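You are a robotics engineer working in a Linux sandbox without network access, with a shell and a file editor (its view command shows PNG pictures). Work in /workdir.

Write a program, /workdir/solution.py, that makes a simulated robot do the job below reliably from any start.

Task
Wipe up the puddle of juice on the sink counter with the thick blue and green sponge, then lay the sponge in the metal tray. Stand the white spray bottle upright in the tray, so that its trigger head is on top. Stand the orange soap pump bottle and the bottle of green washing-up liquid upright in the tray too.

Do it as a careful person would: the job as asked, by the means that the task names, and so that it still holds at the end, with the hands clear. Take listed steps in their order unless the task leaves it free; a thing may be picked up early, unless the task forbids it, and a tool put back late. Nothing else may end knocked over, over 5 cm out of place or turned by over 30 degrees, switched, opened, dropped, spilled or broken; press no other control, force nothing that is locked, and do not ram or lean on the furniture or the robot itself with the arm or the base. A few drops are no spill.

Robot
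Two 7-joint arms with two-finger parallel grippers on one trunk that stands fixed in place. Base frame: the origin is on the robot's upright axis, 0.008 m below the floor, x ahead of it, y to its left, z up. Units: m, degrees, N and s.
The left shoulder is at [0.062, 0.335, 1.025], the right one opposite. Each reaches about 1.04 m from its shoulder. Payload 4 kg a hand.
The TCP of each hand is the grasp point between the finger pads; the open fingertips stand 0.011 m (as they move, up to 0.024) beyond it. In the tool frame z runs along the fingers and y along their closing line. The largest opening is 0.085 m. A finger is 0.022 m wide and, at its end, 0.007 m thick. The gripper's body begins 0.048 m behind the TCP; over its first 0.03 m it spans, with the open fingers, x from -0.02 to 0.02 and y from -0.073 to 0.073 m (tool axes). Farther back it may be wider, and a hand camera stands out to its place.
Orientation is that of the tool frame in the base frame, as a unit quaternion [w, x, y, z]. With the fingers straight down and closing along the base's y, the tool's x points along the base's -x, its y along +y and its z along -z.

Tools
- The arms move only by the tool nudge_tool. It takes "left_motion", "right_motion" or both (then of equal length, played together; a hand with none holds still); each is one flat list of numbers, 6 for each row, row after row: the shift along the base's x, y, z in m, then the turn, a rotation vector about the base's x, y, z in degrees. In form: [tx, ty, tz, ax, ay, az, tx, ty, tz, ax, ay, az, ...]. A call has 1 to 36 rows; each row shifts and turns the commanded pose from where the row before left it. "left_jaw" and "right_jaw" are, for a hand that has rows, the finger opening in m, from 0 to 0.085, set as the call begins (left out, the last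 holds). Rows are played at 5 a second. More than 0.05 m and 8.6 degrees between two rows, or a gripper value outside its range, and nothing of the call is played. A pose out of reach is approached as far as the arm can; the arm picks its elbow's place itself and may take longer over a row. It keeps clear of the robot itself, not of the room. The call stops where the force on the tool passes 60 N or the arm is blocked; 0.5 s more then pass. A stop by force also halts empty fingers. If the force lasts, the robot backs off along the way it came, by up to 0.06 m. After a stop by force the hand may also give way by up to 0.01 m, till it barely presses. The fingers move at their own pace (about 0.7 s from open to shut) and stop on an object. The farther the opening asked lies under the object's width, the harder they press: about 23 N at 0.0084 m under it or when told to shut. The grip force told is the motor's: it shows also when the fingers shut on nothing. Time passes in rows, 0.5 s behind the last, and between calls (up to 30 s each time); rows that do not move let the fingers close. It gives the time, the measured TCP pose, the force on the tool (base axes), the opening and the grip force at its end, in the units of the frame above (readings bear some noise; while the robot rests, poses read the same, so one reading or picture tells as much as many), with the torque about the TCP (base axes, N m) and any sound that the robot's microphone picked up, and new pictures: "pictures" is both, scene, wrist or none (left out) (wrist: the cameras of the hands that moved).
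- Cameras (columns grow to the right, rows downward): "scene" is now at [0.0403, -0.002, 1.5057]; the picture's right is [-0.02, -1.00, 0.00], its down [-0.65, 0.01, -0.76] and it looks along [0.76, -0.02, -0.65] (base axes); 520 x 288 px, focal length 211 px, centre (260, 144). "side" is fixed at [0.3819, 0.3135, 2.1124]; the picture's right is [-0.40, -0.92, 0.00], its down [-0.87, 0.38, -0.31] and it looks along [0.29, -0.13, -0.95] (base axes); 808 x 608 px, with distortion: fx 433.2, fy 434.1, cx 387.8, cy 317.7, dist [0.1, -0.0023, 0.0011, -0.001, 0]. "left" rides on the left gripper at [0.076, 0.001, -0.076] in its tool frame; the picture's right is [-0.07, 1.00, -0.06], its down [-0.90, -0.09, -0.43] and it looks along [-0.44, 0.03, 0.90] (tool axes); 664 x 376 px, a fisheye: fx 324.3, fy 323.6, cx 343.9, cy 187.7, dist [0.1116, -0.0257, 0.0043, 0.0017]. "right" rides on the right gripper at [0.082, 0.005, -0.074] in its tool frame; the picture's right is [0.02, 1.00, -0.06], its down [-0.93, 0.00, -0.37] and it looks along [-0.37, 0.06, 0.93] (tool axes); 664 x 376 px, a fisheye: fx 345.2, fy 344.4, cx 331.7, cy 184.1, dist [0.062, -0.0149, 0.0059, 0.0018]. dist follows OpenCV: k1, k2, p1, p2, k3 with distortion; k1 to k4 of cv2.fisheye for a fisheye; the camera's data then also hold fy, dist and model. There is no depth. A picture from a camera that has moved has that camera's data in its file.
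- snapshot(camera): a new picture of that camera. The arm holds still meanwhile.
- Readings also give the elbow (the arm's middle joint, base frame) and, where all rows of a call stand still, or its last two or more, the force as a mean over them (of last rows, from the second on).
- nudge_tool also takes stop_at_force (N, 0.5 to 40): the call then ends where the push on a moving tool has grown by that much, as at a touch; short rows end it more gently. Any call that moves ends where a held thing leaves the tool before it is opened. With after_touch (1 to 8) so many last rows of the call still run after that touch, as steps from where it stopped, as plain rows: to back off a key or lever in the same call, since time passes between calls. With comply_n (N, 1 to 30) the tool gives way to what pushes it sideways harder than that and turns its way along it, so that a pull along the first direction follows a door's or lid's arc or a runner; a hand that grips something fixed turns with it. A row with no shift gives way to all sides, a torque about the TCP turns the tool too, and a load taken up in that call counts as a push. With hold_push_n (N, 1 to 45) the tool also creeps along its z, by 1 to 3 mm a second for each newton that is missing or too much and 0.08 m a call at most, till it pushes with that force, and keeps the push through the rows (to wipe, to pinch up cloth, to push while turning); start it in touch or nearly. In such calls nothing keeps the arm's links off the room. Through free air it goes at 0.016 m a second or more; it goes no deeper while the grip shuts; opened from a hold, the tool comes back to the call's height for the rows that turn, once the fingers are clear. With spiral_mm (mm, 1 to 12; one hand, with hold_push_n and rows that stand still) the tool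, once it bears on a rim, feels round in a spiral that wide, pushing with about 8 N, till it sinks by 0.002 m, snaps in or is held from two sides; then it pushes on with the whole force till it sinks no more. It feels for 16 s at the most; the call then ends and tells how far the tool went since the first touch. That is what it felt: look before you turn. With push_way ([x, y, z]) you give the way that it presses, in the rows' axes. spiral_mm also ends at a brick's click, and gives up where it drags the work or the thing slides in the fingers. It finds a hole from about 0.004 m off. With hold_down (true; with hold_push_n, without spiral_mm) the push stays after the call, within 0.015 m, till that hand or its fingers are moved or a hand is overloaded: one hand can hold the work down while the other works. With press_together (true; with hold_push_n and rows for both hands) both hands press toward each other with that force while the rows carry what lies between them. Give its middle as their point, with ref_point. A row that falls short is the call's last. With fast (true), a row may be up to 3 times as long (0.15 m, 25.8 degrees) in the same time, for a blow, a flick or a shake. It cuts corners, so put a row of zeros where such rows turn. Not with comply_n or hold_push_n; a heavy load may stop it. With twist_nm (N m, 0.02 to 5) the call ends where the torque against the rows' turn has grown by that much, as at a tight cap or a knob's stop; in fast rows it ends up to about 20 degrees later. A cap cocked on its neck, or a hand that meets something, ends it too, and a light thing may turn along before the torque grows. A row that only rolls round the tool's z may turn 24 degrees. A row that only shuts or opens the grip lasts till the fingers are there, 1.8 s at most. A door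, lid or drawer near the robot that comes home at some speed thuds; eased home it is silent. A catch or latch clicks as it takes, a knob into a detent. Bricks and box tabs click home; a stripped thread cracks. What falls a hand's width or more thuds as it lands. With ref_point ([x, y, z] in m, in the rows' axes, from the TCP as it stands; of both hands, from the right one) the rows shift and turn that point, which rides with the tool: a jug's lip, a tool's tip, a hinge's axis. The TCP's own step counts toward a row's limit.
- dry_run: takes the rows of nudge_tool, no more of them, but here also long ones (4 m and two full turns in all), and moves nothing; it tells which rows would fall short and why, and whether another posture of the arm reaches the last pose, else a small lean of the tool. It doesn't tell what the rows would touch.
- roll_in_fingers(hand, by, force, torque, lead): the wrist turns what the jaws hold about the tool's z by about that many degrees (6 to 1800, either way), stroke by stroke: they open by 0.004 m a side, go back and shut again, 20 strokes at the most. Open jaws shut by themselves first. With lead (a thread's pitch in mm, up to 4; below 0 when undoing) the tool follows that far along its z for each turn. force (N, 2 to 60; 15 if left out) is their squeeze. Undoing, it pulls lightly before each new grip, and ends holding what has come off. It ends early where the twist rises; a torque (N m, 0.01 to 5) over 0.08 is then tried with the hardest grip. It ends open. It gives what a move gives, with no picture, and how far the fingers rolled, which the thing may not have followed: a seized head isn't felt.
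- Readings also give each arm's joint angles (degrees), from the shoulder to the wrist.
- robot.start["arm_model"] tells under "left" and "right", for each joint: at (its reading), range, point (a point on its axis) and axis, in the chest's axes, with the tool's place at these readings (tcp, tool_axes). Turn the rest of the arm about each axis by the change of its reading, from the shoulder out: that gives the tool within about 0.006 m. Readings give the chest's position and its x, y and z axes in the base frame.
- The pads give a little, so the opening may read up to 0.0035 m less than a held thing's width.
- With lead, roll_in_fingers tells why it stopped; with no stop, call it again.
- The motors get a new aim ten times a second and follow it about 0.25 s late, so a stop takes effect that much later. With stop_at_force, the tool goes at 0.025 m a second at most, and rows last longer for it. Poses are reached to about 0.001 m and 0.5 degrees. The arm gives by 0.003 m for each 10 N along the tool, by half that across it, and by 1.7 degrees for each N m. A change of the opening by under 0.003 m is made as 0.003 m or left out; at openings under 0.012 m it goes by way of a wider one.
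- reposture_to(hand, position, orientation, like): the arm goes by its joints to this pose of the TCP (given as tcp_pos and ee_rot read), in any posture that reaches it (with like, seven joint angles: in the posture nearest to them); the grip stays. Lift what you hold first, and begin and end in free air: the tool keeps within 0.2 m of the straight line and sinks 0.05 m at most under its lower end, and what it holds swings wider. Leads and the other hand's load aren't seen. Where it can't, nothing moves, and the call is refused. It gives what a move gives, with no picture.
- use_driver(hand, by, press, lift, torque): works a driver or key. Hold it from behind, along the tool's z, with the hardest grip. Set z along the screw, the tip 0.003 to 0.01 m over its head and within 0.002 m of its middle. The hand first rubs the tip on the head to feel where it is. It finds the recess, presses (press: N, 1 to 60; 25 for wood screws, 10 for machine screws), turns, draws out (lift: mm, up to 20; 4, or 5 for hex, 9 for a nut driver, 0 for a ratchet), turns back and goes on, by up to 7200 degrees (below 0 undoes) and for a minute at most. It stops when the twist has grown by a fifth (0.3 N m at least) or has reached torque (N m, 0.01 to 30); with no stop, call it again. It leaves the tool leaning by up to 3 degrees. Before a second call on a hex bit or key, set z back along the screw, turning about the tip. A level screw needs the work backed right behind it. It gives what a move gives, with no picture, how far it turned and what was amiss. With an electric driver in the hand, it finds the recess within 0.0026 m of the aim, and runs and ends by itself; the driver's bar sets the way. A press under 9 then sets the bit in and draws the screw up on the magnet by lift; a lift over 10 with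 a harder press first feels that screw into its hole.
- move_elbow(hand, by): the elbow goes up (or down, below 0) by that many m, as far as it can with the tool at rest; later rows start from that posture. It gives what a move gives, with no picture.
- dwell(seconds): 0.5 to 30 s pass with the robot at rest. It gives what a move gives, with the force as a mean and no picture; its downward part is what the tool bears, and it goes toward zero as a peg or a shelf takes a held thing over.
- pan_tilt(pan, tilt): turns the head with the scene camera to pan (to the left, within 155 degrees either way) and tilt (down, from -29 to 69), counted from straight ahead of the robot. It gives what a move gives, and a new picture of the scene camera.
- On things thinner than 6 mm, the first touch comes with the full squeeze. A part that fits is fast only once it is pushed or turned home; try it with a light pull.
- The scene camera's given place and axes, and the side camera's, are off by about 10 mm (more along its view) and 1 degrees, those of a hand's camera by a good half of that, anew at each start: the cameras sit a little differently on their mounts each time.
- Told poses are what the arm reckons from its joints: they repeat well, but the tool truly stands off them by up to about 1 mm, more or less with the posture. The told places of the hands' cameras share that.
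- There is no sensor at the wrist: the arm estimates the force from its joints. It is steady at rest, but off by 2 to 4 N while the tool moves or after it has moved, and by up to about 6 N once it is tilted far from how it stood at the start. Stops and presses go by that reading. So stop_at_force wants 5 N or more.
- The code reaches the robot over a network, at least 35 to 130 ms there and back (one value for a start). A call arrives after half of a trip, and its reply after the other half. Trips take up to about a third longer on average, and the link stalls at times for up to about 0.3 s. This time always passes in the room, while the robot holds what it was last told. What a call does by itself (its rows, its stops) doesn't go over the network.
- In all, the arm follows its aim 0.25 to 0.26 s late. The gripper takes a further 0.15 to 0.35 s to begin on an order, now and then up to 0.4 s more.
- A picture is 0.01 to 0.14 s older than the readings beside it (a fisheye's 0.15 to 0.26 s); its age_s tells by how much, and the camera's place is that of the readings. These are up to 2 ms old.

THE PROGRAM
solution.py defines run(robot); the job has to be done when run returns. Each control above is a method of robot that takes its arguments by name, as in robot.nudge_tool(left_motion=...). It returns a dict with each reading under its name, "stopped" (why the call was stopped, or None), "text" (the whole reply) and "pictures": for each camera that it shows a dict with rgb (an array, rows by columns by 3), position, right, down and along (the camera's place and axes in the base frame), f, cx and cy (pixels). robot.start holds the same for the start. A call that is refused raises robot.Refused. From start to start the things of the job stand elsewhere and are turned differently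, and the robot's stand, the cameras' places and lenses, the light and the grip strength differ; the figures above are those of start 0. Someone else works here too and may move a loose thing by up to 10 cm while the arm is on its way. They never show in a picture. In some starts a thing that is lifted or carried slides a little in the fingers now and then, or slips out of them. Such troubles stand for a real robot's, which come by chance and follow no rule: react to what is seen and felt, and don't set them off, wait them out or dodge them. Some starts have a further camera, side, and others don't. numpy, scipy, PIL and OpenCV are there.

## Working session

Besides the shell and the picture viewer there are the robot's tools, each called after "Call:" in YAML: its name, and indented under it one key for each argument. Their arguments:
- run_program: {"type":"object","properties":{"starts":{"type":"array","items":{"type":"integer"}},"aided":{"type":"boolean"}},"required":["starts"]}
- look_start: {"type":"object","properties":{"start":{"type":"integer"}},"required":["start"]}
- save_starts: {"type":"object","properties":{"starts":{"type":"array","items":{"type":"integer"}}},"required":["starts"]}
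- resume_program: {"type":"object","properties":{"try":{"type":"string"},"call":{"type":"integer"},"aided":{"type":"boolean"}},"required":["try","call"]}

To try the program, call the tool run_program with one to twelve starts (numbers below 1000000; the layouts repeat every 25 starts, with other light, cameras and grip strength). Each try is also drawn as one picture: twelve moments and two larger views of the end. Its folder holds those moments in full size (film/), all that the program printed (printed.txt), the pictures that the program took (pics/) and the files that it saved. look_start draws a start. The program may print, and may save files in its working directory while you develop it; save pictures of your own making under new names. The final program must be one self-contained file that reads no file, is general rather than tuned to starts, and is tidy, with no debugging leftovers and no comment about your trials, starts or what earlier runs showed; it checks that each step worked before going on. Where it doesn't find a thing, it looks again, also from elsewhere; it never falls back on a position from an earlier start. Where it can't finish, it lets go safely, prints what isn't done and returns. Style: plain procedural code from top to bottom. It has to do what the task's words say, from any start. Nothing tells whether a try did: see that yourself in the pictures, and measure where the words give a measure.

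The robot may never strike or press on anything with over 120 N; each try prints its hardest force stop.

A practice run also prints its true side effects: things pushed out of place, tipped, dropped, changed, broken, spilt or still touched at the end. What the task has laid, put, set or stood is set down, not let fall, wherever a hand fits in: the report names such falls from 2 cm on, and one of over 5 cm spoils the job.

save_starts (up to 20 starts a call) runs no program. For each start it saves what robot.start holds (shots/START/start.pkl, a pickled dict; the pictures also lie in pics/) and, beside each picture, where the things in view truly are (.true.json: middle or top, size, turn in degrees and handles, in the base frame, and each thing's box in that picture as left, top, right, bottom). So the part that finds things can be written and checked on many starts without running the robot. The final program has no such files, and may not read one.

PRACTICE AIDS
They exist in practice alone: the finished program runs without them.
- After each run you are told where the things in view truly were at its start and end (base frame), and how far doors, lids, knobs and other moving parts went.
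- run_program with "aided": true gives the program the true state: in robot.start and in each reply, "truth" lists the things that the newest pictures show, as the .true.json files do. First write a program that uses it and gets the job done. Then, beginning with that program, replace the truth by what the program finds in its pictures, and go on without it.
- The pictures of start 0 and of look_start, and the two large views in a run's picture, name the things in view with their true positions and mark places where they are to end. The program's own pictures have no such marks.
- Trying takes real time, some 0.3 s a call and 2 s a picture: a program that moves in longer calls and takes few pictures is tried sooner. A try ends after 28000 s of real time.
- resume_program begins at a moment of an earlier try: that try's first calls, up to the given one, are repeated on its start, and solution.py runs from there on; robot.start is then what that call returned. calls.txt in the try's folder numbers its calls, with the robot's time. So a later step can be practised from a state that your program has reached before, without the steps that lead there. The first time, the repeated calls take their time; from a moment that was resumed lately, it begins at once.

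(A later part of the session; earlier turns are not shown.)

```bash
cd /workdir && cat src/30_camera.py src/35_counter.py
```

```text
# ---------------------------------------------------------------- cameras

def project(view, points):
    """Pixel positions of base-frame points."""
    x, y, z = np.moveaxis((points - view.pose[:3, 3]) @ view.pose[:3, :3], -1, 0)
    radius = np.hypot(x, y) + 1e-9
    scale = np.interp(np.arctan2(radius, z), view.angles, view.radii) / radius
    return np.stack([x * scale, y * scale], -1) * view.focal + view.centre


def rays(view, pixels):
    """Unit directions of pixels in the camera's own frame."""
    flat = (pixels - view.centre) / view.focal
    radius = length(flat)[..., None] + 1e-9
    angle = np.interp(radius, view.radii, view.angles)
    return np.concatenate([flat / radius * np.sin(angle), np.cos(angle)], -1)


def sample(image, pixels):
    """Image values at pixel positions, zero outside the picture."""
    flat = np.float32(pixels).reshape(-1, 2)
    rows = np.pad(flat, ((0, -len(flat) % 512), (0, 0))).reshape(-1, 512, 2)
    values = cv2.remap(image, rows, None, cv2.INTER_LINEAR).reshape((-1,) + image.shape[2:])
    return values[:len(flat)].reshape(pixels.shape[:-1] + image.shape[2:])


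def fill_hull(image, pixels, value):
    cv2.fillConvexPoly(image, cv2.convexHull(np.int32(np.round(pixels * 16))), value, cv2.LINE_8, 4)


def make_view(world, camera, picture, reading):
    """A picture together with its lens, its place and the robot's state."""
    angles = np.linspace(0, 1.5, 300)
    if picture.get("model") == "fisheye":
        radii = angles * np.polyval([*picture["dist"][::-1], 1], angles ** 2)
    else:
        radii = np.tan(angles)
    told = pose(picture["position"], np.c_[picture["right"], picture["down"], picture["along"]])
    return SimpleNamespace(camera=camera, rgb=np.asarray(picture["rgb"], np.uint8), reading=reading,
                           told=told, pose=told @ world.mounts[camera], angles=angles, radii=radii,
                           focal=np.array([picture["f"], picture.get("fy", picture["f"])]),
                           centre=np.array([picture["cx"], picture["cy"]]) - 0.5)


def robot_mask(world, view):
    """True where the robot's own arms hide the room."""
    mask = np.zeros(view.rgb.shape[:2], np.uint8)
    ball = grid(*[(-1, 0, 1)] * 3)
    ball = 0.058 * ball / np.maximum(length(ball), 1)[:, None]
    for hand in HANDS:
        boxes = hand_boxes(view.reading[hand + "_width"])[:8 if hand == view.camera else None]
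        solids = [transform(tool_pose(view.reading, hand), grid(*box.T)) for box in boxes]
        joints = forward(world.arms[hand], joint_angles(view.reading, hand))[1]
        for first, second in zip(joints[[0, 1, 3]], joints[[1, 3, 5]]):
            stops = np.linspace(first, second, 6)
            solids += [np.r_[ball + a, ball + b] for a, b in zip(stops, stops[1:])]
        for solid in solids:
            solid = solid[(solid - view.pose[:3, 3]) @ view.pose[:3, 2] > 0.01]
            if len(solid):
                fill_hull(mask, project(view, solid), 1)
    return cv2.dilate(mask, np.ones((7, 7), np.uint8)) > 0


def locate_camera_by_fingers(views):
    """The shift of a hand camera, in its own axes, that lays the pads' edges onto the pictures."""
    first = views[0]
    (_, inner, back), (top, outer, tip) = hand_boxes(first.reading[first.camera + "_width"])[0]
    edges = [[(top, outer, back), (top, outer, tip)], [(top, outer, tip), (top, inner, tip)],
             [(top, inner, back), (top, inner, tip)], [(top, inner, tip), (-top, inner, tip)],
             [(-top, inner, tip), (-top, inner, back)]]
    points = np.array([np.linspace(a, b, 14)[1:-1] * (1, side, 1) for a, b in edges for side in (1, -1)])
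    points = transform(tool_pose(first.reading, first.camera), points)
    images = [np.log(cv2.GaussianBlur(np.float32(view.rgb), (0, 0), 1) + 20) for view in views]

    def contrast(shifts):
        pixels = project(first, points - (np.atleast_2d(shifts) @ first.pose[:3, :3].T)[:, None, None])
        across = np.gradient(pixels, axis=-2)[..., ::-1] * (1, -1)
        across *= 1.5 / length(across)[..., None]
        pixels, across = pixels.reshape(len(pixels), -1, 2), across.reshape(len(pixels), -1, 2)
        steps = [length(sample(image, pixels + across) - sample(image, pixels - across)) for image in images]
        inside = pixels[..., 1] < first.rgb.shape[0] - 3
        return (np.sqrt(np.mean(steps, 0)) * inside).sum(1) / (inside.sum(1) + 10)

    shifts = grid(*[np.arange(-0.012, 0.0121, 0.001)] * 2, np.arange(-0.018, 0.0181, 0.002))
    start = shifts[np.argmax(contrast(shifts))]
    return climb(lambda shift: contrast(shift)[0], start, [0.0005, 0.0005, 0.001], 3)[0]


def ramp(values, zero, one):
    return np.clip((values - zero) / (one - zero), 0, 1)


def chroma(view):
    """The logarithms of red over green and of blue over green."""
    logs = np.log(cv2.GaussianBlur(np.float32(view.rgb), (0, 0), 0.7) + 8)
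    return logs[..., ::2] - logs[..., 1:2]


def colour_cast(views):
    """The chroma that grey things have in these pictures."""
    values = np.concatenate([chroma(view)[(view.rgb.min(2) > 70) & (view.rgb.max(2) < 250)] for view in views])
    cast = np.zeros(2, np.float32)
    for reach in (0.16, 0.12, 0.08, 0.08):
        near = length(values - cast) < reach
        if near.any():
            cast = np.median(values[near], 0)
    return cast


def classify(world, view):
    """Gives the view its map, from 0 to 1, of each colour."""
    red, blue = np.moveaxis(chroma(view) - world.casts[view.camera], -1, 0)
    view.hidden = robot_mask(world, view) | (view.rgb.max(2) < 8)
    bright = cv2.GaussianBlur(np.float32(view.rgb.max(2)), (0, 0), 0.7)
    slope = blue / np.maximum(-red, 0.01)
    grey = ramp(np.hypot(red, blue), 0.2, 0.08)
    white = grey * ramp(bright, 60, 190)
    teal = ramp(-red, 0.15, 0.45) * ramp(abs(slope), 0.45, 0.25)
    view.colours = {
        "grey": grey, "white": white, "teal": teal,
        "label": np.maximum(white, ramp(-red, 0.03, 0.12) * ramp(slope, 0.45, 0.25)),
        "warm": ramp(red, 0.03, 0.13) * ramp(red - blue, 0.15, 0.35),
        "orange": ramp(red, 0.28, 0.55) * ramp(bright, 60, 130),
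        "green": ramp(-red - 0.38 * blue, 0.1, 0.3) * ramp(-blue, 0.02, 0.16) * ramp(-slope, 0.2, 0.4),
        "blue": ramp(blue - red, 0.1, 0.28) * ramp(slope, 0.3, 0.5) * ramp(-red, 0, 0.06),
        "yellow": ramp(-blue, 0.12, 0.3) * ramp(red, 0, 0.06) * ramp(red, 0.38, 0.3)}
    view.colours["foam"] = 0.6 * view.colours["blue"]
    view.colours["glossy green"] = 0.35 + 0.5 * view.colours["green"]
    view.colours["cap"] = 0.2 + 0.5 * grey
    view.colours["clear"] = np.full_like(grey, 0.5)
    return view


def align_on_tiles(world, views):
    """Finds the counter's height, and the cameras' small turns, at which all pictures show
    the same pattern of tiles."""
    area = grid(np.arange(-0.1, 1.3, 0.006), np.arange(-1.1, 1.1, 0.006))
    layers = []
    for view in views:
        yellow, blue = view.colours["yellow"], view.colours["blue"]
        layers.append(np.dstack([yellow - blue, yellow + blue]) * ~view.hidden[..., None])

    def disagreement(images, poses, points):
        seen = np.array([sample(image, project(SimpleNamespace(**dict(vars(view), pose=place)), points))
                         for view, image, place in zip(views, images, poses)])
        sign, weight = seen[..., 0] / (seen[..., 1] + 0.01), ramp(seen[..., 1], 0.5, 0.7)
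        mean = (sign * weight).sum(0) / (weight.sum(0) + 1e-6)
        return (sign - mean) * weight, mean, weight

    def mounts(values):
        result = {"scene": pose(0.008 * values[6:9], turn(0.7 * values[9:12]))}
        for hand, spin in zip(HANDS, (values[:3], values[3:6])):
            view = next(view for view in views if view.camera == hand)
            fingers = (np.linalg.inv(view.told) @ tool_pose(view.reading, hand))[:3, 3]
            result[hand] = pose(fingers, turn(0.4 * spin)) @ pose(-fingers) @ world.mounts[hand]
        return result

    def at_height(points, height):
        return np.c_[points, np.full(len(points), height)]

    def misses(values):
        trial = mounts(values)
        poses = [view.told @ trial[view.camera] for view in views]
        return disagreement(images, poses, at_height(borders, height + 0.03 * values[12]))[0].ravel()

    images = [cv2.GaussianBlur(layer, (0, 0), view.focal[0] / 90) for view, layer in zip(views, layers)]
    poses = [view.pose for view in views]
    height = min(np.arange(0.78, 1.06, 0.01),
                 key=lambda z: np.sum(disagreement(images, poses, at_height(area[::5], z))[0] ** 2))
    _, mean, weight = disagreement(images, poses, at_height(area, height))
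    borders = area[(abs(mean) < 0.85) & (weight.sum(0) > 1.9)]
    values = np.zeros(13)
    for spread in (0.6, 0.4, 0.3, 0.2, 0.2, 0.2, 0.2):
        errors = misses(values)
        slopes = np.array([(misses(values + step) - misses(values - step)) / 0.4 for step in 0.2 * np.eye(13)])
        weighted = slopes / (1 + (errors / spread) ** 2)
        values -= np.linalg.solve(weighted @ slopes.T + 0.5 * np.eye(13), weighted @ errors + 0.5 * values)
    world.mounts, world.height = mounts(values), height + 0.03 * values[12]


def calibrate(world, views):
    """Finds each camera's colour cast and its seat on its mount, and the counter's height."""
    for camera in world.mounts:
        own = [view for view in views if view.camera == camera]
        world.casts[camera] = colour_cast(own)
        if camera in HANDS:
            world.mounts[camera] = pose(locate_camera_by_fingers(own))
    for view in views:
        view.pose = view.told @ world.mounts[view.camera]
        classify(world, view)
    align_on_tiles(world, views)
    for view in views:
        view.pose = view.told @ world.mounts[view.camera]



# ---------------------------------------------------------------- the counter

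def mosaic(views, colour, points):
    """The mean share of a colour at these points, and how many pictures show each point."""
    total = count = 0
    for view in views:
        layers = np.float32(np.dstack([view.colours[colour], np.ones(view.hidden.shape)]) * ~view.hidden[..., None])
        values = sample(layers, project(view, points))
        total, count = total + values[..., 0], count + values[..., 1]
    return total / (count + 1e-6), count


def find_counter(world, views):
    """Finds the direction toward the wall, and how far along it the tiles begin and end.
    The floor may be yellow and the wall blue, so each colour tells only one edge."""
    points = grid(np.arange(-0.1, 1.5, 0.004), np.arange(-1.1, 1.1, 0.004), [world.height])
    points[:, :2] += np.random.default_rng(0).uniform(-0.002, 0.002, (len(points), 2))
    bins, tiles = np.arange(-1, 2, 0.004), {}
    for colour in ("blue", "yellow"):
        share, count = mosaic(views, colour, points)
        tiles[colour] = points[(share > 0.6) & (count > 1.5)]

    def edges(colour, heading):
        profile = np.histogram(tiles[colour] @ direction(heading), bins)[0].astype(float)
        return ndimage.gaussian_filter1d(profile, 2, order=1)

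    heading = max(np.arange(-75, 75, 0.5), key=lambda angle: np.sum(edges("blue", angle) ** 2)
                  + np.sum(edges("blue", angle + 90) ** 2))
    heading = min((angle for angle in (heading - 90, heading, heading + 90) if abs(angle) < 90),
                  key=lambda angle: np.std(tiles["blue"] @ direction(angle)))
    world.wallward = direction(heading)
    near, far = np.percentile(tiles["blue"] @ world.wallward, 5), np.percentile(tiles["yellow"] @ world.wallward, 97)
    world.front = bins[np.argmax(edges("blue", heading) * (abs(bins[1:] - near) < 0.12))]
    world.back = bins[np.argmin(edges("yellow", heading) * (abs(bins[1:] - far) < 0.15))]


def counter_spots(world, spacing, overhang=0.0):
    """A grid of points on the counter, in rows along the wall."""
    xs = np.arange(world.front - overhang, world.back, spacing)
    spots = grid(xs, np.arange(-1.1, 1.1, spacing), [world.height]) @ turn_about_z(heading_of(world.wallward)).T
    return spots.reshape(len(xs), -1, 3)
```

```bash
cd /workdir && cat src/40_things.py src/45_puddle.py
```

```text
# ---------------------------------------------------------------- finding the things

# The likeness from which on a thing counts as seen; they are looked for in this order.
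LIKE = {SOAP: 0.45, SPRAY: 0.42, SPONGE: 0.6, LIQUID: 0.45, TRAY: 0.4, TOWEL: 0.3}


def paint(view, shape, place):
    """The window of the picture around a shape, the number of the part that shows in each of
    its pixels, and the pixels that a centimetre spans there. None if it is out of sight."""
    points = transform(place, corners(shape))
    pixels, distances = project(view, points), length(points - view.pose[:3, 3])
    span = int(np.clip(0.01 * view.focal[0] / distances.mean(), 2, 12))
    low = np.maximum(pixels.min(0).astype(int) - span - 2, 0)
    high = np.minimum(pixels.max(0).astype(int) + span + 3, view.hidden.shape[::-1])
    if (high <= low).any():
        return None
    parts = np.zeros((high - low)[::-1], np.uint8)
    ends = np.cumsum([0] + [len(points) for _, points in shape])
    depths = np.add.reduceat(distances, ends[:-1]) / np.diff(ends) + [colour == "clear" for colour, _ in shape]
    for index in np.argsort(-depths):
        fill_hull(parts, pixels[ends[index]:ends[index + 1]] - low, int(index) + 1)
    return np.s_[low[1]:high[1], low[0]:high[0]], parts, span


def in_sight(world, view, names):
    """True where neither the robot nor one of these things is in the way."""
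    shown = ~view.hidden
    for name in names:
        painted = paint(view, world.shapes[name], world.things[name])
        if painted:
            shown[painted[0]] &= cv2.dilate(painted[1], np.ones((3, 3), np.uint8)) == 0
    return shown


def evidence(world, name, view, place=None):
    """For each colour of a thing, how much each pixel speaks for (+1) or against (-1) it.
    Pixels say nothing where the robot or a nearer thing is in the way."""
    limit = np.inf if place is None or name == TRAY else length((place - view.pose)[:2, 3]) + 0.02
    shown = in_sight(world, view, [other for other, at in world.things.items()
                                   if other not in (name, TRAY) and length((at - view.pose)[:2, 3]) < limit])
    return view, {colour: np.float32((2 * view.colours[colour] - 1) * shown) for colour, _ in world.shapes[name]}, shown


def agreement(evidences, shape, place):
    """The sum of the evidence over the pixels that a shape would cover."""
    total = 0
    for view, gains, _ in evidences:
        painted = paint(view, shape, place)
        for number, (colour, _) in enumerate(shape if painted else [], 1):
            total += gains[colour][painted[0]][painted[1] == number].sum()
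    return total


def likeness(evidences, shape, place):
    """Near 1 where the pictures show the shape's colours inside its outline and not around it."""
    sums = {colour: np.zeros(4) for colour, _ in shape if colour not in ("clear", "cap", "foam")}
    for view, gains, shown in evidences:
        painted = paint(view, shape, place)
        if painted:
            window, parts, span = painted
            for colour in sums:
                inside = np.isin(parts, [number for number, part in enumerate(shape, 1) if part[0] == colour])
                around = cv2.dilate(np.uint8(inside), np.ones((2 * span + 1,) * 2, np.uint8)) > parts
                inside, around = inside & shown[window], around & shown[window]
                values = view.colours[colour][window]
                sums[colour] += np.array([values[inside].sum(), inside.sum(), values[around].sum(), around.sum()]) / span ** 2
    return np.mean([inner / (area + 2) - 0.7 * outer / (ring + 2) for inner, area, outer, ring in sums.values()])


def resting_poses(world, name, upset):
    """The ways in which a thing can rest on the counter at the origin, before any turn about z."""
    spins = [(0, 0, 0)]
    if upset and name not in (TRAY, TOWEL):
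        spins += [(90, 0, 0), (180 if name == SPONGE else -90, 0, 0)]
    rests = []
    for spin in spins:
        points = corners(world.shapes[name]) @ turn(spin).T
        rests.append(pose((0, -(points[:, 1].min() + points[:, 1].max()) / 2 * any(spin), -points[:, 2].min()), turn(spin)))
    return rests


def rough_places(world, name, views, spots, rest):
    """The few spots and turns at which sample points of the shape best meet their colours."""
    turns = np.arange(0, 180 if name == TRAY else 360, 20)
    scores = np.zeros((len(turns), len(spots)))
    for view in views:
        gains = evidence(world, name, view)[1]
        for colour, points in world.shapes[name]:
            middle = points.mean(0)
            probes = [(middle, 1)]
            if name == TRAY:
                probes = [(middle + scale * (point - middle), weight) for point in points[1:12:3]
                          for scale, weight in ((0.4, 1), (0.85, 1), (1.2, -1))]
            for probe, weight in probes if colour != "clear" else []:
                offsets = turn_about_z(turns) @ transform(rest, [probe])[0]
                scores += weight * sample(gains[colour], project(view, spots + offsets[:, None]))
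    found = []
    for _ in range(8):
        row, column = np.unravel_index(np.argmax(scores), scores.shape)
        found.append([*spots[column, :2], turns[row]])
        scores[:, length(spots - spots[column]) < 0.05] = -np.inf
    return found


def find(world, name, views, around=None, upset=False):
    """The resting pose of a thing that fits the pictures best, and its likeness."""
    spots = counter_spots(world, 0.012, 0.04).reshape(-1, 3)
    if around is not None:
        spots = spots[length((spots - around)[:, :2]) < (0.35 if upset else 0.16)]
    shape, candidates = world.shapes[name], []

    def placed(values, rest):
        spot = np.array([*values[:2], world.height])
        raised = name != TRAY and TRAY in world.things and depth_in_tray(world, spot) > 0
        return pose(spot + raised * TRAY_FLOOR * UP, turn_about_z(values[2])) @ rest

    def settle(values, rest, strides, rounds):
        seen = [evidence(world, name, view, placed(values, rest)) for view in views]
        values, score = climb(lambda trial: agreement(seen, shape, placed(trial, rest)), values, strides, rounds)
        return SimpleNamespace(values=values, rest=rest, score=score, likeness=likeness(seen, shape, placed(values, rest)))

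    for rest in resting_poses(world, name, upset):
        candidates += [settle(values, rest, (0.01, 0.01, 20), 1) for values in rough_places(world, name, views, spots, rest)]
    best = max(candidates, key=lambda fit: fit.likeness)
    best = max((settle(best.values + (0, 0, spin), best.rest, (0.006, 0.006, 20), 2) for spin in (0, 90, 180, 270)),
               key=lambda fit: fit.score)
    best = settle(best.values, best.rest, (0.002, 0.002, 4), 3)
    return placed(best.values, best.rest), best.likeness


def depth_in_tray(world, points):
    """How far points lie inside the tray's rim, seen from above."""
    local = (points - world.things[TRAY][:3, 3]) @ world.things[TRAY][:3, :2]
    return (corners(world.shapes[TRAY]).max(0)[:2] - abs(local)).min(-1)


def fit_tray_size(world, views):
    """Refines the tray's pose together with its size, and gives its likeness."""
    place = world.things[TRAY]
    seen = [evidence(world, TRAY, view) for view in views]

    def moved(values):
        return place @ pose((*values[:2], 0), turn_about_z(values[2]))

    best, _ = climb(lambda values: agreement(seen, tray_shape(values[3]), moved(values)),
                    (0, 0, 0, 0.36), (0.004, 0.004, 2, 0.01), 4)
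    world.things[TRAY], world.shapes[TRAY] = moved(best), tray_shape(best[3])
    return likeness(seen, world.shapes[TRAY], world.things[TRAY])


def search(world, name, views, around=None):
    """Looks for a thing, standing or else lying, and notes its pose. Tells whether it was found."""
    place, quality = find(world, name, views, around)
    if quality < LIKE[name] + 0.15:
        place, quality = find(world, name, views, around, upset=True)
    if quality > LIKE[name]:
        world.things[name] = place
    return quality > LIKE[name]


def relocate(world, name, views):
    """Follows a thing that was seen before. Tells whether these pictures show it."""
    place, shape = world.things[name], world.shapes[name]
    seen = [evidence(world, name, view, place) for view in views]
    if sum(sample(np.float32(shown), project(view, transform(place, corners(shape)))).mean() for view, _, shown in seen) < 0.6:
        return False

    def moved(values):
        return pose(place[:3, 3] + (*values[:2], 0), turn_about_z(values[2]) @ place[:3, :3])

    best, _ = climb(lambda values: agreement(seen, shape, moved(values)), (0, 0, 0), (0.004, 0.004, 6), 4)
    if length(best[:2]) > 0.015 or likeness(seen, shape, moved(best)) < LIKE[name]:
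        return search(world, name, views, place[:3, 3])
    world.things[name] = moved(best)
    return True


def locate_in_hand(world, hold, views):
    """The pose of the held thing, which may have slid or swung between the fingers, and its likeness."""
    tool, shape = tool_pose(world.reading, hold.hand), world.shapes[hold.name]
    scales = np.array([0.006, 0.002, 0.006, 4, 8, 2])

    def moved(values):
        x, y, z, swing, spin, lean = values * scales
        return tool @ pose((x, y, z), turn((lean, swing, 0))) @ np.linalg.inv(hold.grip) @ pose(axes=turn_about_z(spin))

    seen = [evidence(world, hold.name, view, moved(np.zeros(6))) for view in views]

    def score(values):
        total = sum(agreement([one], shape, moved(values)) * length((one[0].pose - tool)[:3, 3]) for one in seen)
        return total - abs(total) * 0.004 * abs(values).sum()

    best, _ = climb(score, np.zeros(6), np.ones(6), 4)
    return moved(best), likeness(seen, shape, moved(best))


# ---------------------------------------------------------------- finding the puddle

def bare_counter(world, views, points):
    """A top view of a 2 mm grid on the counter, without the robot and the things. Juice absorbs
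    green light, so it gives the slopes of green and of green over red, and the bends of green."""
    derivatives = weights = 0
    for view in views:
        shown = in_sight(world, view, world.things)
        shown &= cv2.blur(view.colours["warm"] + view.colours["blue"], (5, 5)) > 0.5
        pixels = project(view, points)
        weight = cv2.erode(np.float32(sample(np.float32(shown), pixels) > 0.99), np.ones((9, 9), np.uint8))
        weight *= (view.focal[0] / 300 / length(points - view.pose[:3, 3])) ** 2
        red, green, _ = np.moveaxis(np.log(sample(np.float32(view.rgb), pixels) + 20), -1, 0)
        layers = [(green, (1, 0)), (green, (0, 1)), (green - red, (1, 0)), (green - red, (0, 1)),
                  (green, (2, 0)), (green, (1, 1)), (green, (0, 2))]
        derivatives = derivatives + weight * [ndimage.gaussian_filter(layer, 1.4, order) for layer, order in layers]
        weights = weights + weight
    return np.split(derivatives / (weights + 1e-9), [2, 4]), weights > 0


def find_puddle(world, views):
    """The oval on the tiles along which a sharp, dark rim is most distinct, and how distinct it is."""
    points = counter_spots(world, 0.002)
    slopes, tints, bends = (part / (ndimage.uniform_filter(np.linalg.norm(part, axis=0), 15) + 0.002)
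                            for part in bare_counter(world, views, points)[0])
    normals = direction(np.arange(0, 360, 10))[:, :2]

    def along(factors, layers):
        return np.float32(np.clip(np.tensordot(factors, layers, 1), -1, 1))

    rims = [along([x * x, 2 * x * y, y * y], bends) + along([x, y], tints)
            + np.roll(along([x, y], slopes), (-round(1.5 * x), -round(1.5 * y)), (0, 1)) / 2 for x, y in normals]
    outline, best = None, -np.inf
    for radius, heading in grid(np.arange(13, 27, 1.5), np.arange(0, 180, 30)):
        oval = turn_about_z(heading)[:2, :2] * (radius * 1.15, radius / 1.15)
        offsets = np.int32(np.round(normals @ oval / length(normals @ oval)[:, None] @ oval.T))
        arcs = np.array([np.roll(rim, -offset, (0, 1)) for rim, offset in zip(rims, offsets)])
        arcs = arcs.reshape((9, -1) + arcs.shape[1:]).mean(1) / 2.5
        scores = (arcs.mean(0) - 0.5 * arcs.std(0)) * np.sqrt(radius / 20)
        if scores.max() > best:
            middle = np.unravel_index(np.argmax(scores), scores.shape)
            outline, best = points[tuple(np.clip(middle + offsets, 0, np.array(scores.shape) - 1).T)], scores.max()
    return outline, best
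```

```bash
cd /workdir && cat src/50_room.py src/55_plan.py
```

```text
# ---------------------------------------------------------------- reach and room

def wrist_and_elbow(arm, poses):
    """Where they are for these tool poses if the elbow is held high."""
    wrist = poses[..., :3, 3] - arm.hand * poses[..., :3, 2]
    span = length(wrist - arm.shoulder)[..., None]
    line = (wrist - arm.shoulder) / span
    rise = UP - line * line[..., 2:]
    back = (span ** 2 + arm.fore ** 2 - arm.upper ** 2) / (2 * span)
    return wrist, wrist - back * line + np.sqrt(np.maximum(arm.fore ** 2 - back ** 2, 0)) * rise / length(rise)[..., None]


def strain(arm, poses):
    """How awkward tool poses are for an arm; infinite if they are out of reach."""
    wrist, elbow = wrist_and_elbow(arm, poses)
    bend = np.degrees(np.arccos(np.clip(np.sum((wrist - elbow) * poses[..., :3, 2], -1) / arm.fore, -1, 1)))
    span = length(wrist - arm.shoulder)
    slack = arm.upper + arm.fore - span
    cost = ramp(slack, 0.06, 0.008) ** 2 + ramp(span, 0.42, 0.27) ** 2 + ramp(bend, 70, 112) ** 2
    return np.where((slack > 0.008) & (span > 0.27) & (bend < 112), cost, np.inf)


def track(arm, joints, path):
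    """The joint angles at the end of a path and points along the forearm on the way, if the
    joints always move as little as they can. None if the arm can't follow."""
    forearms = []
    for target in path:
        for _ in range(8):
            tool, points, axes = forward(arm, joints)
            miss = np.r_[(target - tool)[:3, 3], np.radians(turn_between(tool, target))]
            if length(miss) < 0.004:
                break
            slopes = np.r_[np.cross(axes, tool[:3, 3] - points).T, axes.T]
            change = np.degrees(slopes.T @ np.linalg.solve(slopes @ slopes.T + 1e-5 * np.eye(6), miss))
            joints = np.clip(joints + change / max(1, length(change) / 20), *(arm.limits + (3, -3)).T)
        else:
            return None
        forearms.append(np.linspace(points[3], points[5], 6))
    return joints, np.array(forearms)


def obstacles(world, without=None, rim=True):
    """Points of the things on the counter."""
    points = [transform(place, BULK[name]) for name, place in world.things.items() if name not in (TRAY, without)]
    if rim:
        outline = corners(world.shapes[TRAY])[-12:] - 0.01 * UP
        points.append(transform(world.things[TRAY], np.concatenate(np.linspace(outline, np.roll(outline, 1, 0), 20))))
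    return cKDTree(np.concatenate(points))


def gaps(world, boxes, poses, points):
    """For each pose of some boxes, their distance to the nearest point or the wall, up to ROOM."""
    low, high = boxes.min((0, 1)) - ROOM, boxes.max((0, 1)) + ROOM
    middles = transform(poses, [(low + high) / 2])[:, 0]
    nearby = points.query_ball_point(middles.mean(0), length(middles - middles.mean(0)).max() + length(high - low) / 2)
    local = np.swapaxes(poses[:, :3, :3], 1, 2) @ (points.data[nearby].T - poses[:, :3, 3:])
    near = ((local > low[:, None]) & (local < high[:, None])).all(1)
    local = np.swapaxes(local, 1, 2)[near][:, None]
    distances = length(np.maximum(np.maximum(boxes[:, 0] - local, local - boxes[:, 1]), 0)).min(1)
    result = np.minimum(world.back + 0.01 - extent(boxes, poses, world.wallward), ROOM)
    np.minimum.at(result, np.nonzero(near)[0], distances)
    return result


def extent(boxes, poses, way):
    """For each pose of some boxes, how far they reach in a direction."""
    return (boxes * (way @ poses[:, :3, :3])[:, None, None]).max(2).sum(2).max(1) + poses[:, :3, 3] @ way


def cramp(gap):
    """The cost of passing something at this distance."""
    return 3 * (1 - np.maximum(gap, 0) / ROOM) ** 3 + 20 * ramp(gap, 0.008, 0)


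def forearm_cramp(world, forearms, points):
    distances, _ = points.query(forearms, distance_upper_bound=2 * ROOM)
    distances = np.minimum(distances, np.maximum(forearms[..., 2] - world.height,
                                                 world.front - 0.05 - forearms @ world.wallward))
    return cramp(np.minimum(distances.min(1) - 0.048, ROOM))


def hand_cramp(world, hand, poses, opening, points):
    """The cost of having the hand and forearm at these poses; infinite if they meet the counter."""
    boxes = hand_boxes(opening)
    forearms = np.linspace(*wrist_and_elbow(world.arms[hand], poses), 6, axis=1)
    cost = cramp(gaps(world, boxes, poses, points)) + forearm_cramp(world, forearms, points)
    return np.where(-extent(boxes, poses, -UP) > world.height + 0.001, cost, np.inf)


def best_path(world, hand, joints, paths, cost_along, points):
    """The cheapest of these paths that the arm can follow, with its cost and last joint angles."""
    options = []
    for path in map(steps, paths):
        costs = cost_along(path)
        options.append((costs.max() + costs.mean() + length(np.diff(path[:, :3, 3], axis=0)).sum(), path))
    best = SimpleNamespace(cost=np.inf, path=None, joints=joints)
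    for cost, path in sorted(options, key=lambda option: option[0]):
        tracked = cost < best.cost and track(world.arms[hand], joints, path)
        if tracked:
            cost += forearm_cramp(world, tracked[1], points).max()
            if cost < best.cost:
                best = SimpleNamespace(cost=cost, path=path, joints=tracked[0])
    return best


def plan_route(world, hand, joints, start, goal, opening):
    """A way for the empty hand, if need be over the things."""
    arm, points = world.arms[hand], obstacles(world)

    def raised(place, height):
        reach = wrist_and_elbow(arm, place)[0] + height * UP - arm.shoulder
        excess = max(1 - (arm.upper + arm.fore - 0.03) / length(reach), 0) * (height > 0)
        return shifted(place, height * UP - excess * reach)

    paths = [[start, raised(start, first), raised(goal, second), goal]
             for first, second in grid(*[(0,) if end[2, 3] > world.height + 0.42 else (0, 0.1, 0.25)
                                         for end in (start, goal)])]
    return best_path(world, hand, joints, paths, lambda path: hand_cramp(world, hand, path, opening, points), points)


# ---------------------------------------------------------------- planning to move a thing

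def grasps(point, headings, pitches, width, opening, cost, skews=((0, 0, 0),)):
    """Ways to pinch a thing at a point of its own frame. With a skew the hand comes turned by
    that much, and the thing turns into line as the fingers close."""
    result = []
    for heading, pitch, roll in grid(headings, pitches, (0, 180)):
        axes = tool_axes(heading, pitch) @ turn_about_z(roll)
        result += [SimpleNamespace(arrival=backed(pose(point, turn(skew) @ axes), 0.008),
                                   grip=backed(pose(point, axes), 0.008), width=width, opening=opening,
                                   cost=cost + 0.6 * (roll > 0)) for skew in skews if pitch < 90 or roll == 0]
    return result


# The fingers stay clear of the trigger and the pump; headings count from the nozzle or the spout.
GRASPS = {
    SPONGE: [grasp for lean in (0, 8, 16, 24, 32) for grasp in grasps(
        (0, 0, 0.024), (0, 180), (60, 70, 80, 90), 0.048, OPEN, lean / 25, {(lean, 0, 0), (-lean, 0, 0)})],
    SPRAY: (grasps((0, 0, 0.252), [0], range(10, 91, 10), 0.024, 0.07, 0)
            + grasps((0, 0, 0.252), [180], range(50, 91, 10), 0.024, 0.07, 0)
            + grasps((0.01, 0, 0.254), [180], range(10, 41, 10), 0.024, 0.07, 0.2)
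            + grasps((0, 0, 0.197), range(-30, 31, 15), [8], 0.029, 0.075, 0.1)
            + grasps((0, 0, 0.196), (-45, 45), [8], 0.029, 0.075, 0.3)
            + grasps((0, 0, 0.185), (-105, -90, -75, -60, 60, 75, 90, 105), [10], 0.036, 0.07, 0.8)),
    SOAP: (grasps((0, 0, 0.13), np.arange(0, 360, 15) - 127, [12], 0.026, 0.075, 0.2)
           + grasps((0, 0, 0.13), np.arange(-105, 106, 15) - 127, [20], 0.026, 0.075, 0)
           + grasps((0, 0, 0.13), np.arange(-75, 76, 15) - 127, [32], 0.026, 0.075, 0)
           + grasps((0, 0, 0.13), np.arange(-30, 31, 15) - 127, (45, 60), 0.026, 0.075, 0.2)),
    LIQUID: grasps((0, 0, 0.19), range(0, 360, 15), (12, 22, 35, 50, 70), 0.031, 0.075, 0),
}


def at_level(name, place, height):
    """The pose shifted so that the thing's lowest point is at this height."""
    return shifted(place, (height - transform(place, corners(SHAPES[name]))[:, 2].min()) * UP)


def upright(place):
    """The pose with the least turn that brings the thing's top up."""
    axis = np.cross(place[:3, 2], UP)
    return pose(place[:3, 3], turn(axis / (length(axis) + 1e-9) * tilt_of(place)) @ place[:3, :3])


def make_goals(poses, costs, sweep=((0, 0, 0),)):
    """Where a thing may go and at what cost; the sweep is a way that it has to slide from there."""
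    return SimpleNamespace(poses=poses, costs=costs, sweep=pose(sweep))


def free_corners(world, name):
    """The corners of the tray that no other thing stands near."""
    taken = [(place - world.things[TRAY])[:3, 3] @ world.things[TRAY][:3, :2] for other, place in world.things.items()
             if other not in (name, TRAY) and depth_in_tray(world, place[:3, 3]) > 0]
    return [corner for corner in TRAY_CORNERS if not any((spot * corner > 0).all() for spot in taken)]


def tray_goals(world, name, wanted):
    """Upright poses near some corners of the tray."""
    table = grid(np.arange(0, 360, 15), (0.024, 0.045, 0.08, 0.12), (0.024, 0.045), range(len(wanted)))
    spins, insets, corner = turn_about_z(table[:, 0]), table[:, 1:3], np.array(wanted)[np.int32(table[:, 3])]
    footprints = (SHAPES[name][0][1] @ np.swapaxes(spins, 1, 2)).max(1)[:, :2]
    spots = corner * (corners(world.shapes[TRAY]).max(0)[:2] - footprints - insets)
    poses = world.things[TRAY] @ pose(np.c_[spots, np.full(len(spots), TRAY_FLOOR)], spins)
    depth = poses[:, :3, 3] @ world.wallward - world.front
    return make_goals(poses, 6 * insets.sum(1) + (3 * depth if name == SPONGE else 5 * ramp(depth, 0.02, -0.03)))


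def plan_carry(world, hold, joints, tool, goals):
    """The way from this tool pose to the best of the goals, for a thing in the hand."""
    arm, place = world.arms[hold.hand], tool @ np.linalg.inv(hold.grip)
    points, things = obstacles(world, hold.name), obstacles(world, hold.name, rim=False)

    def crowding(tools, opening):
        cost = (hand_cramp(world, hold.hand, tools, opening, points)
                + cramp(gaps(world, BOXES[hold.name], tools @ np.linalg.inv(hold.grip), things)))
        return np.minimum(cost, 2 * HOPELESS)

    def crowding_on_the_way(tools):
        return crowding(tools, hold.width) * ramp(length((tools - tool)[:, :2, 3]), 0.005, 0.05)

    def carried(thing_pose, height=LIFT):
        return shifted(thing_pose, (world.height + height - thing_pose[2, 3]) * UP)

    ends = goals.poses[:, None] @ goals.sweep @ hold.grip
    ends = np.concatenate([ends, backed(ends[:, -1:], 0.06)], 1)
    spins = wrap(heading_of(goals.poses[:, :3, 0]) - heading_of(upright(place)[:3, 0]))
    costs = goals.costs + np.maximum(strain(arm, ends), strain(arm, shifted(ends[:, :1], LIFT * UP))).max(1)
    costs += abs(spins) / 300
    totals = np.full(len(costs), np.inf)
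    for index in np.argsort(costs)[:60]:
        if costs[index] < np.sort(totals)[:3].max():
            totals[index] = costs[index] + crowding(ends[index], hold.width + 0.025).max()
    best = SimpleNamespace(cost=np.inf)
    for index in np.argsort(totals)[:3]:
        if totals[index] >= best.cost:
            break
        start, goal = [place, at_level(hold.name, place, world.height + LIFT)], carried(goals.poses[index])
        if tilt_of(place) > 40:
            shares = np.linspace(0, 1, 7)[1:]
            start = [place] + [at_level(hold.name, pose(swung[:3, 3], spin @ swung[:3, :3]), world.height + 0.01)
                               for swung, spin in zip(blend(place, upright(place), shares), turn_about_z(shares * spins[index]))]
            start.append(carried(start[-1]))
        middle, way = blend(start[-1], goal, [0.5])[0], heading_of((goal - start[-1])[:3, 3])
        inward = -0.12 * direction(heading_of(middle[:3, 3] - arm.shoulder))
        detours = [[]]
        if crowding_on_the_way(steps([start[-1], goal]) @ hold.grip).max() > 0.2:
            detours += [[shifted(middle, aside * direction(way + 90))] for aside in (-0.16, -0.07, 0.07, 0.16)]
            detours += [[shifted(start[-1], inward)], [shifted(goal, inward)],
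                        [carried(start[-1], 0.07), carried(goal, 0.07)]]
        carry = best_path(world, hold.hand, joints, [np.array(start + via + [goal]) @ hold.grip for via in detours],
                          crowding_on_the_way, points)
        if carry.cost + totals[index] < best.cost and track(arm, carry.joints, steps([goal @ hold.grip, *ends[index]])):
            best = SimpleNamespace(cost=carry.cost + totals[index], path=carry.path, goal=goals.poses[index])
    return best


def plan_pick(world, name, goals, hands=HANDS, effort=4):
    """The best hand and grasp for bringing a thing to one of the goals, and the way there."""
    place, points, options = world.things[name], obstacles(world, name), []
    arrivals = place @ np.array([grasp.arrival for grasp in GRASPS[name]])
    for hand in hands:
        arm, now = world.arms[hand], tool_pose(world.reading, hand)
        stations = np.stack([arrivals, backed(arrivals, HOVER), shifted(arrivals, LIFT * UP)], 1)
        for grasp, tools, cost in zip(GRASPS[name], stations, strain(arm, stations).max(1)):
            if np.isfinite(cost):
                cost += (grasp.cost + hand_cramp(world, hand, tools[:2], grasp.opening, points).max()
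                         + length(turn_between(now, tools[0])) / 200)
                least = np.min(goals.costs + strain(arm, goals.poses @ grasp.grip))
                options.append((cost + least, cost, hand, grasp, tools[0]))
    best, found = SimpleNamespace(cost=np.inf), 0
    for bound, cost, hand, grasp, arrival in sorted(options, key=lambda option: option[0])[:16]:
        if found >= effort:
            break
        route = plan_route(world, hand, joint_angles(world.reading, hand), tool_pose(world.reading, hand),
                           backed(arrival, HOVER), grasp.opening)
        closed_in = route.path is not None and track(world.arms[hand], route.joints, steps([route.path[-1], arrival]))
        if closed_in:
            hold = SimpleNamespace(name=name, hand=hand, grip=grasp.grip, width=grasp.width)
            carry = plan_carry(world, hold, closed_in[0], arrival, goals)
            found += (carry.cost < HOPELESS) / max(1, carry.cost / 2)
            if cost + route.cost + carry.cost < best.cost:
                best = SimpleNamespace(cost=cost + route.cost + carry.cost, hold=hold, opening=grasp.opening,
                                       route=route.path, arrival=arrival, goal=carry.goal, dbg=(cost, route.cost, carry.cost), carry=carry)
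    return best


def choose_corner(world, names, later):
    """Which of these things goes into which corner of the tray now, so that the later ones fit too."""
    choices = []
    for name in names:
        for corner in free_corners(world, name):
            plan = plan_pick(world, name, tray_goals(world, name, [corner]), effort=1)
            if plan.cost < HOPELESS:
                after = SimpleNamespace(**dict(vars(world), things={**world.things, name: plan.goal}))
                rest = [plan_pick(after, other, tray_goals(after, other, free_corners(after, other)), effort=1).cost
                        for other in later if other != name]
                choices.append((plan.cost + np.minimum(rest, HOPELESS).sum(), name, corner))
    if not choices:
        raise RuntimeError("there is no safe way to bring the " + names[0] + " into the tray")
    return min(choices)[1:]
```

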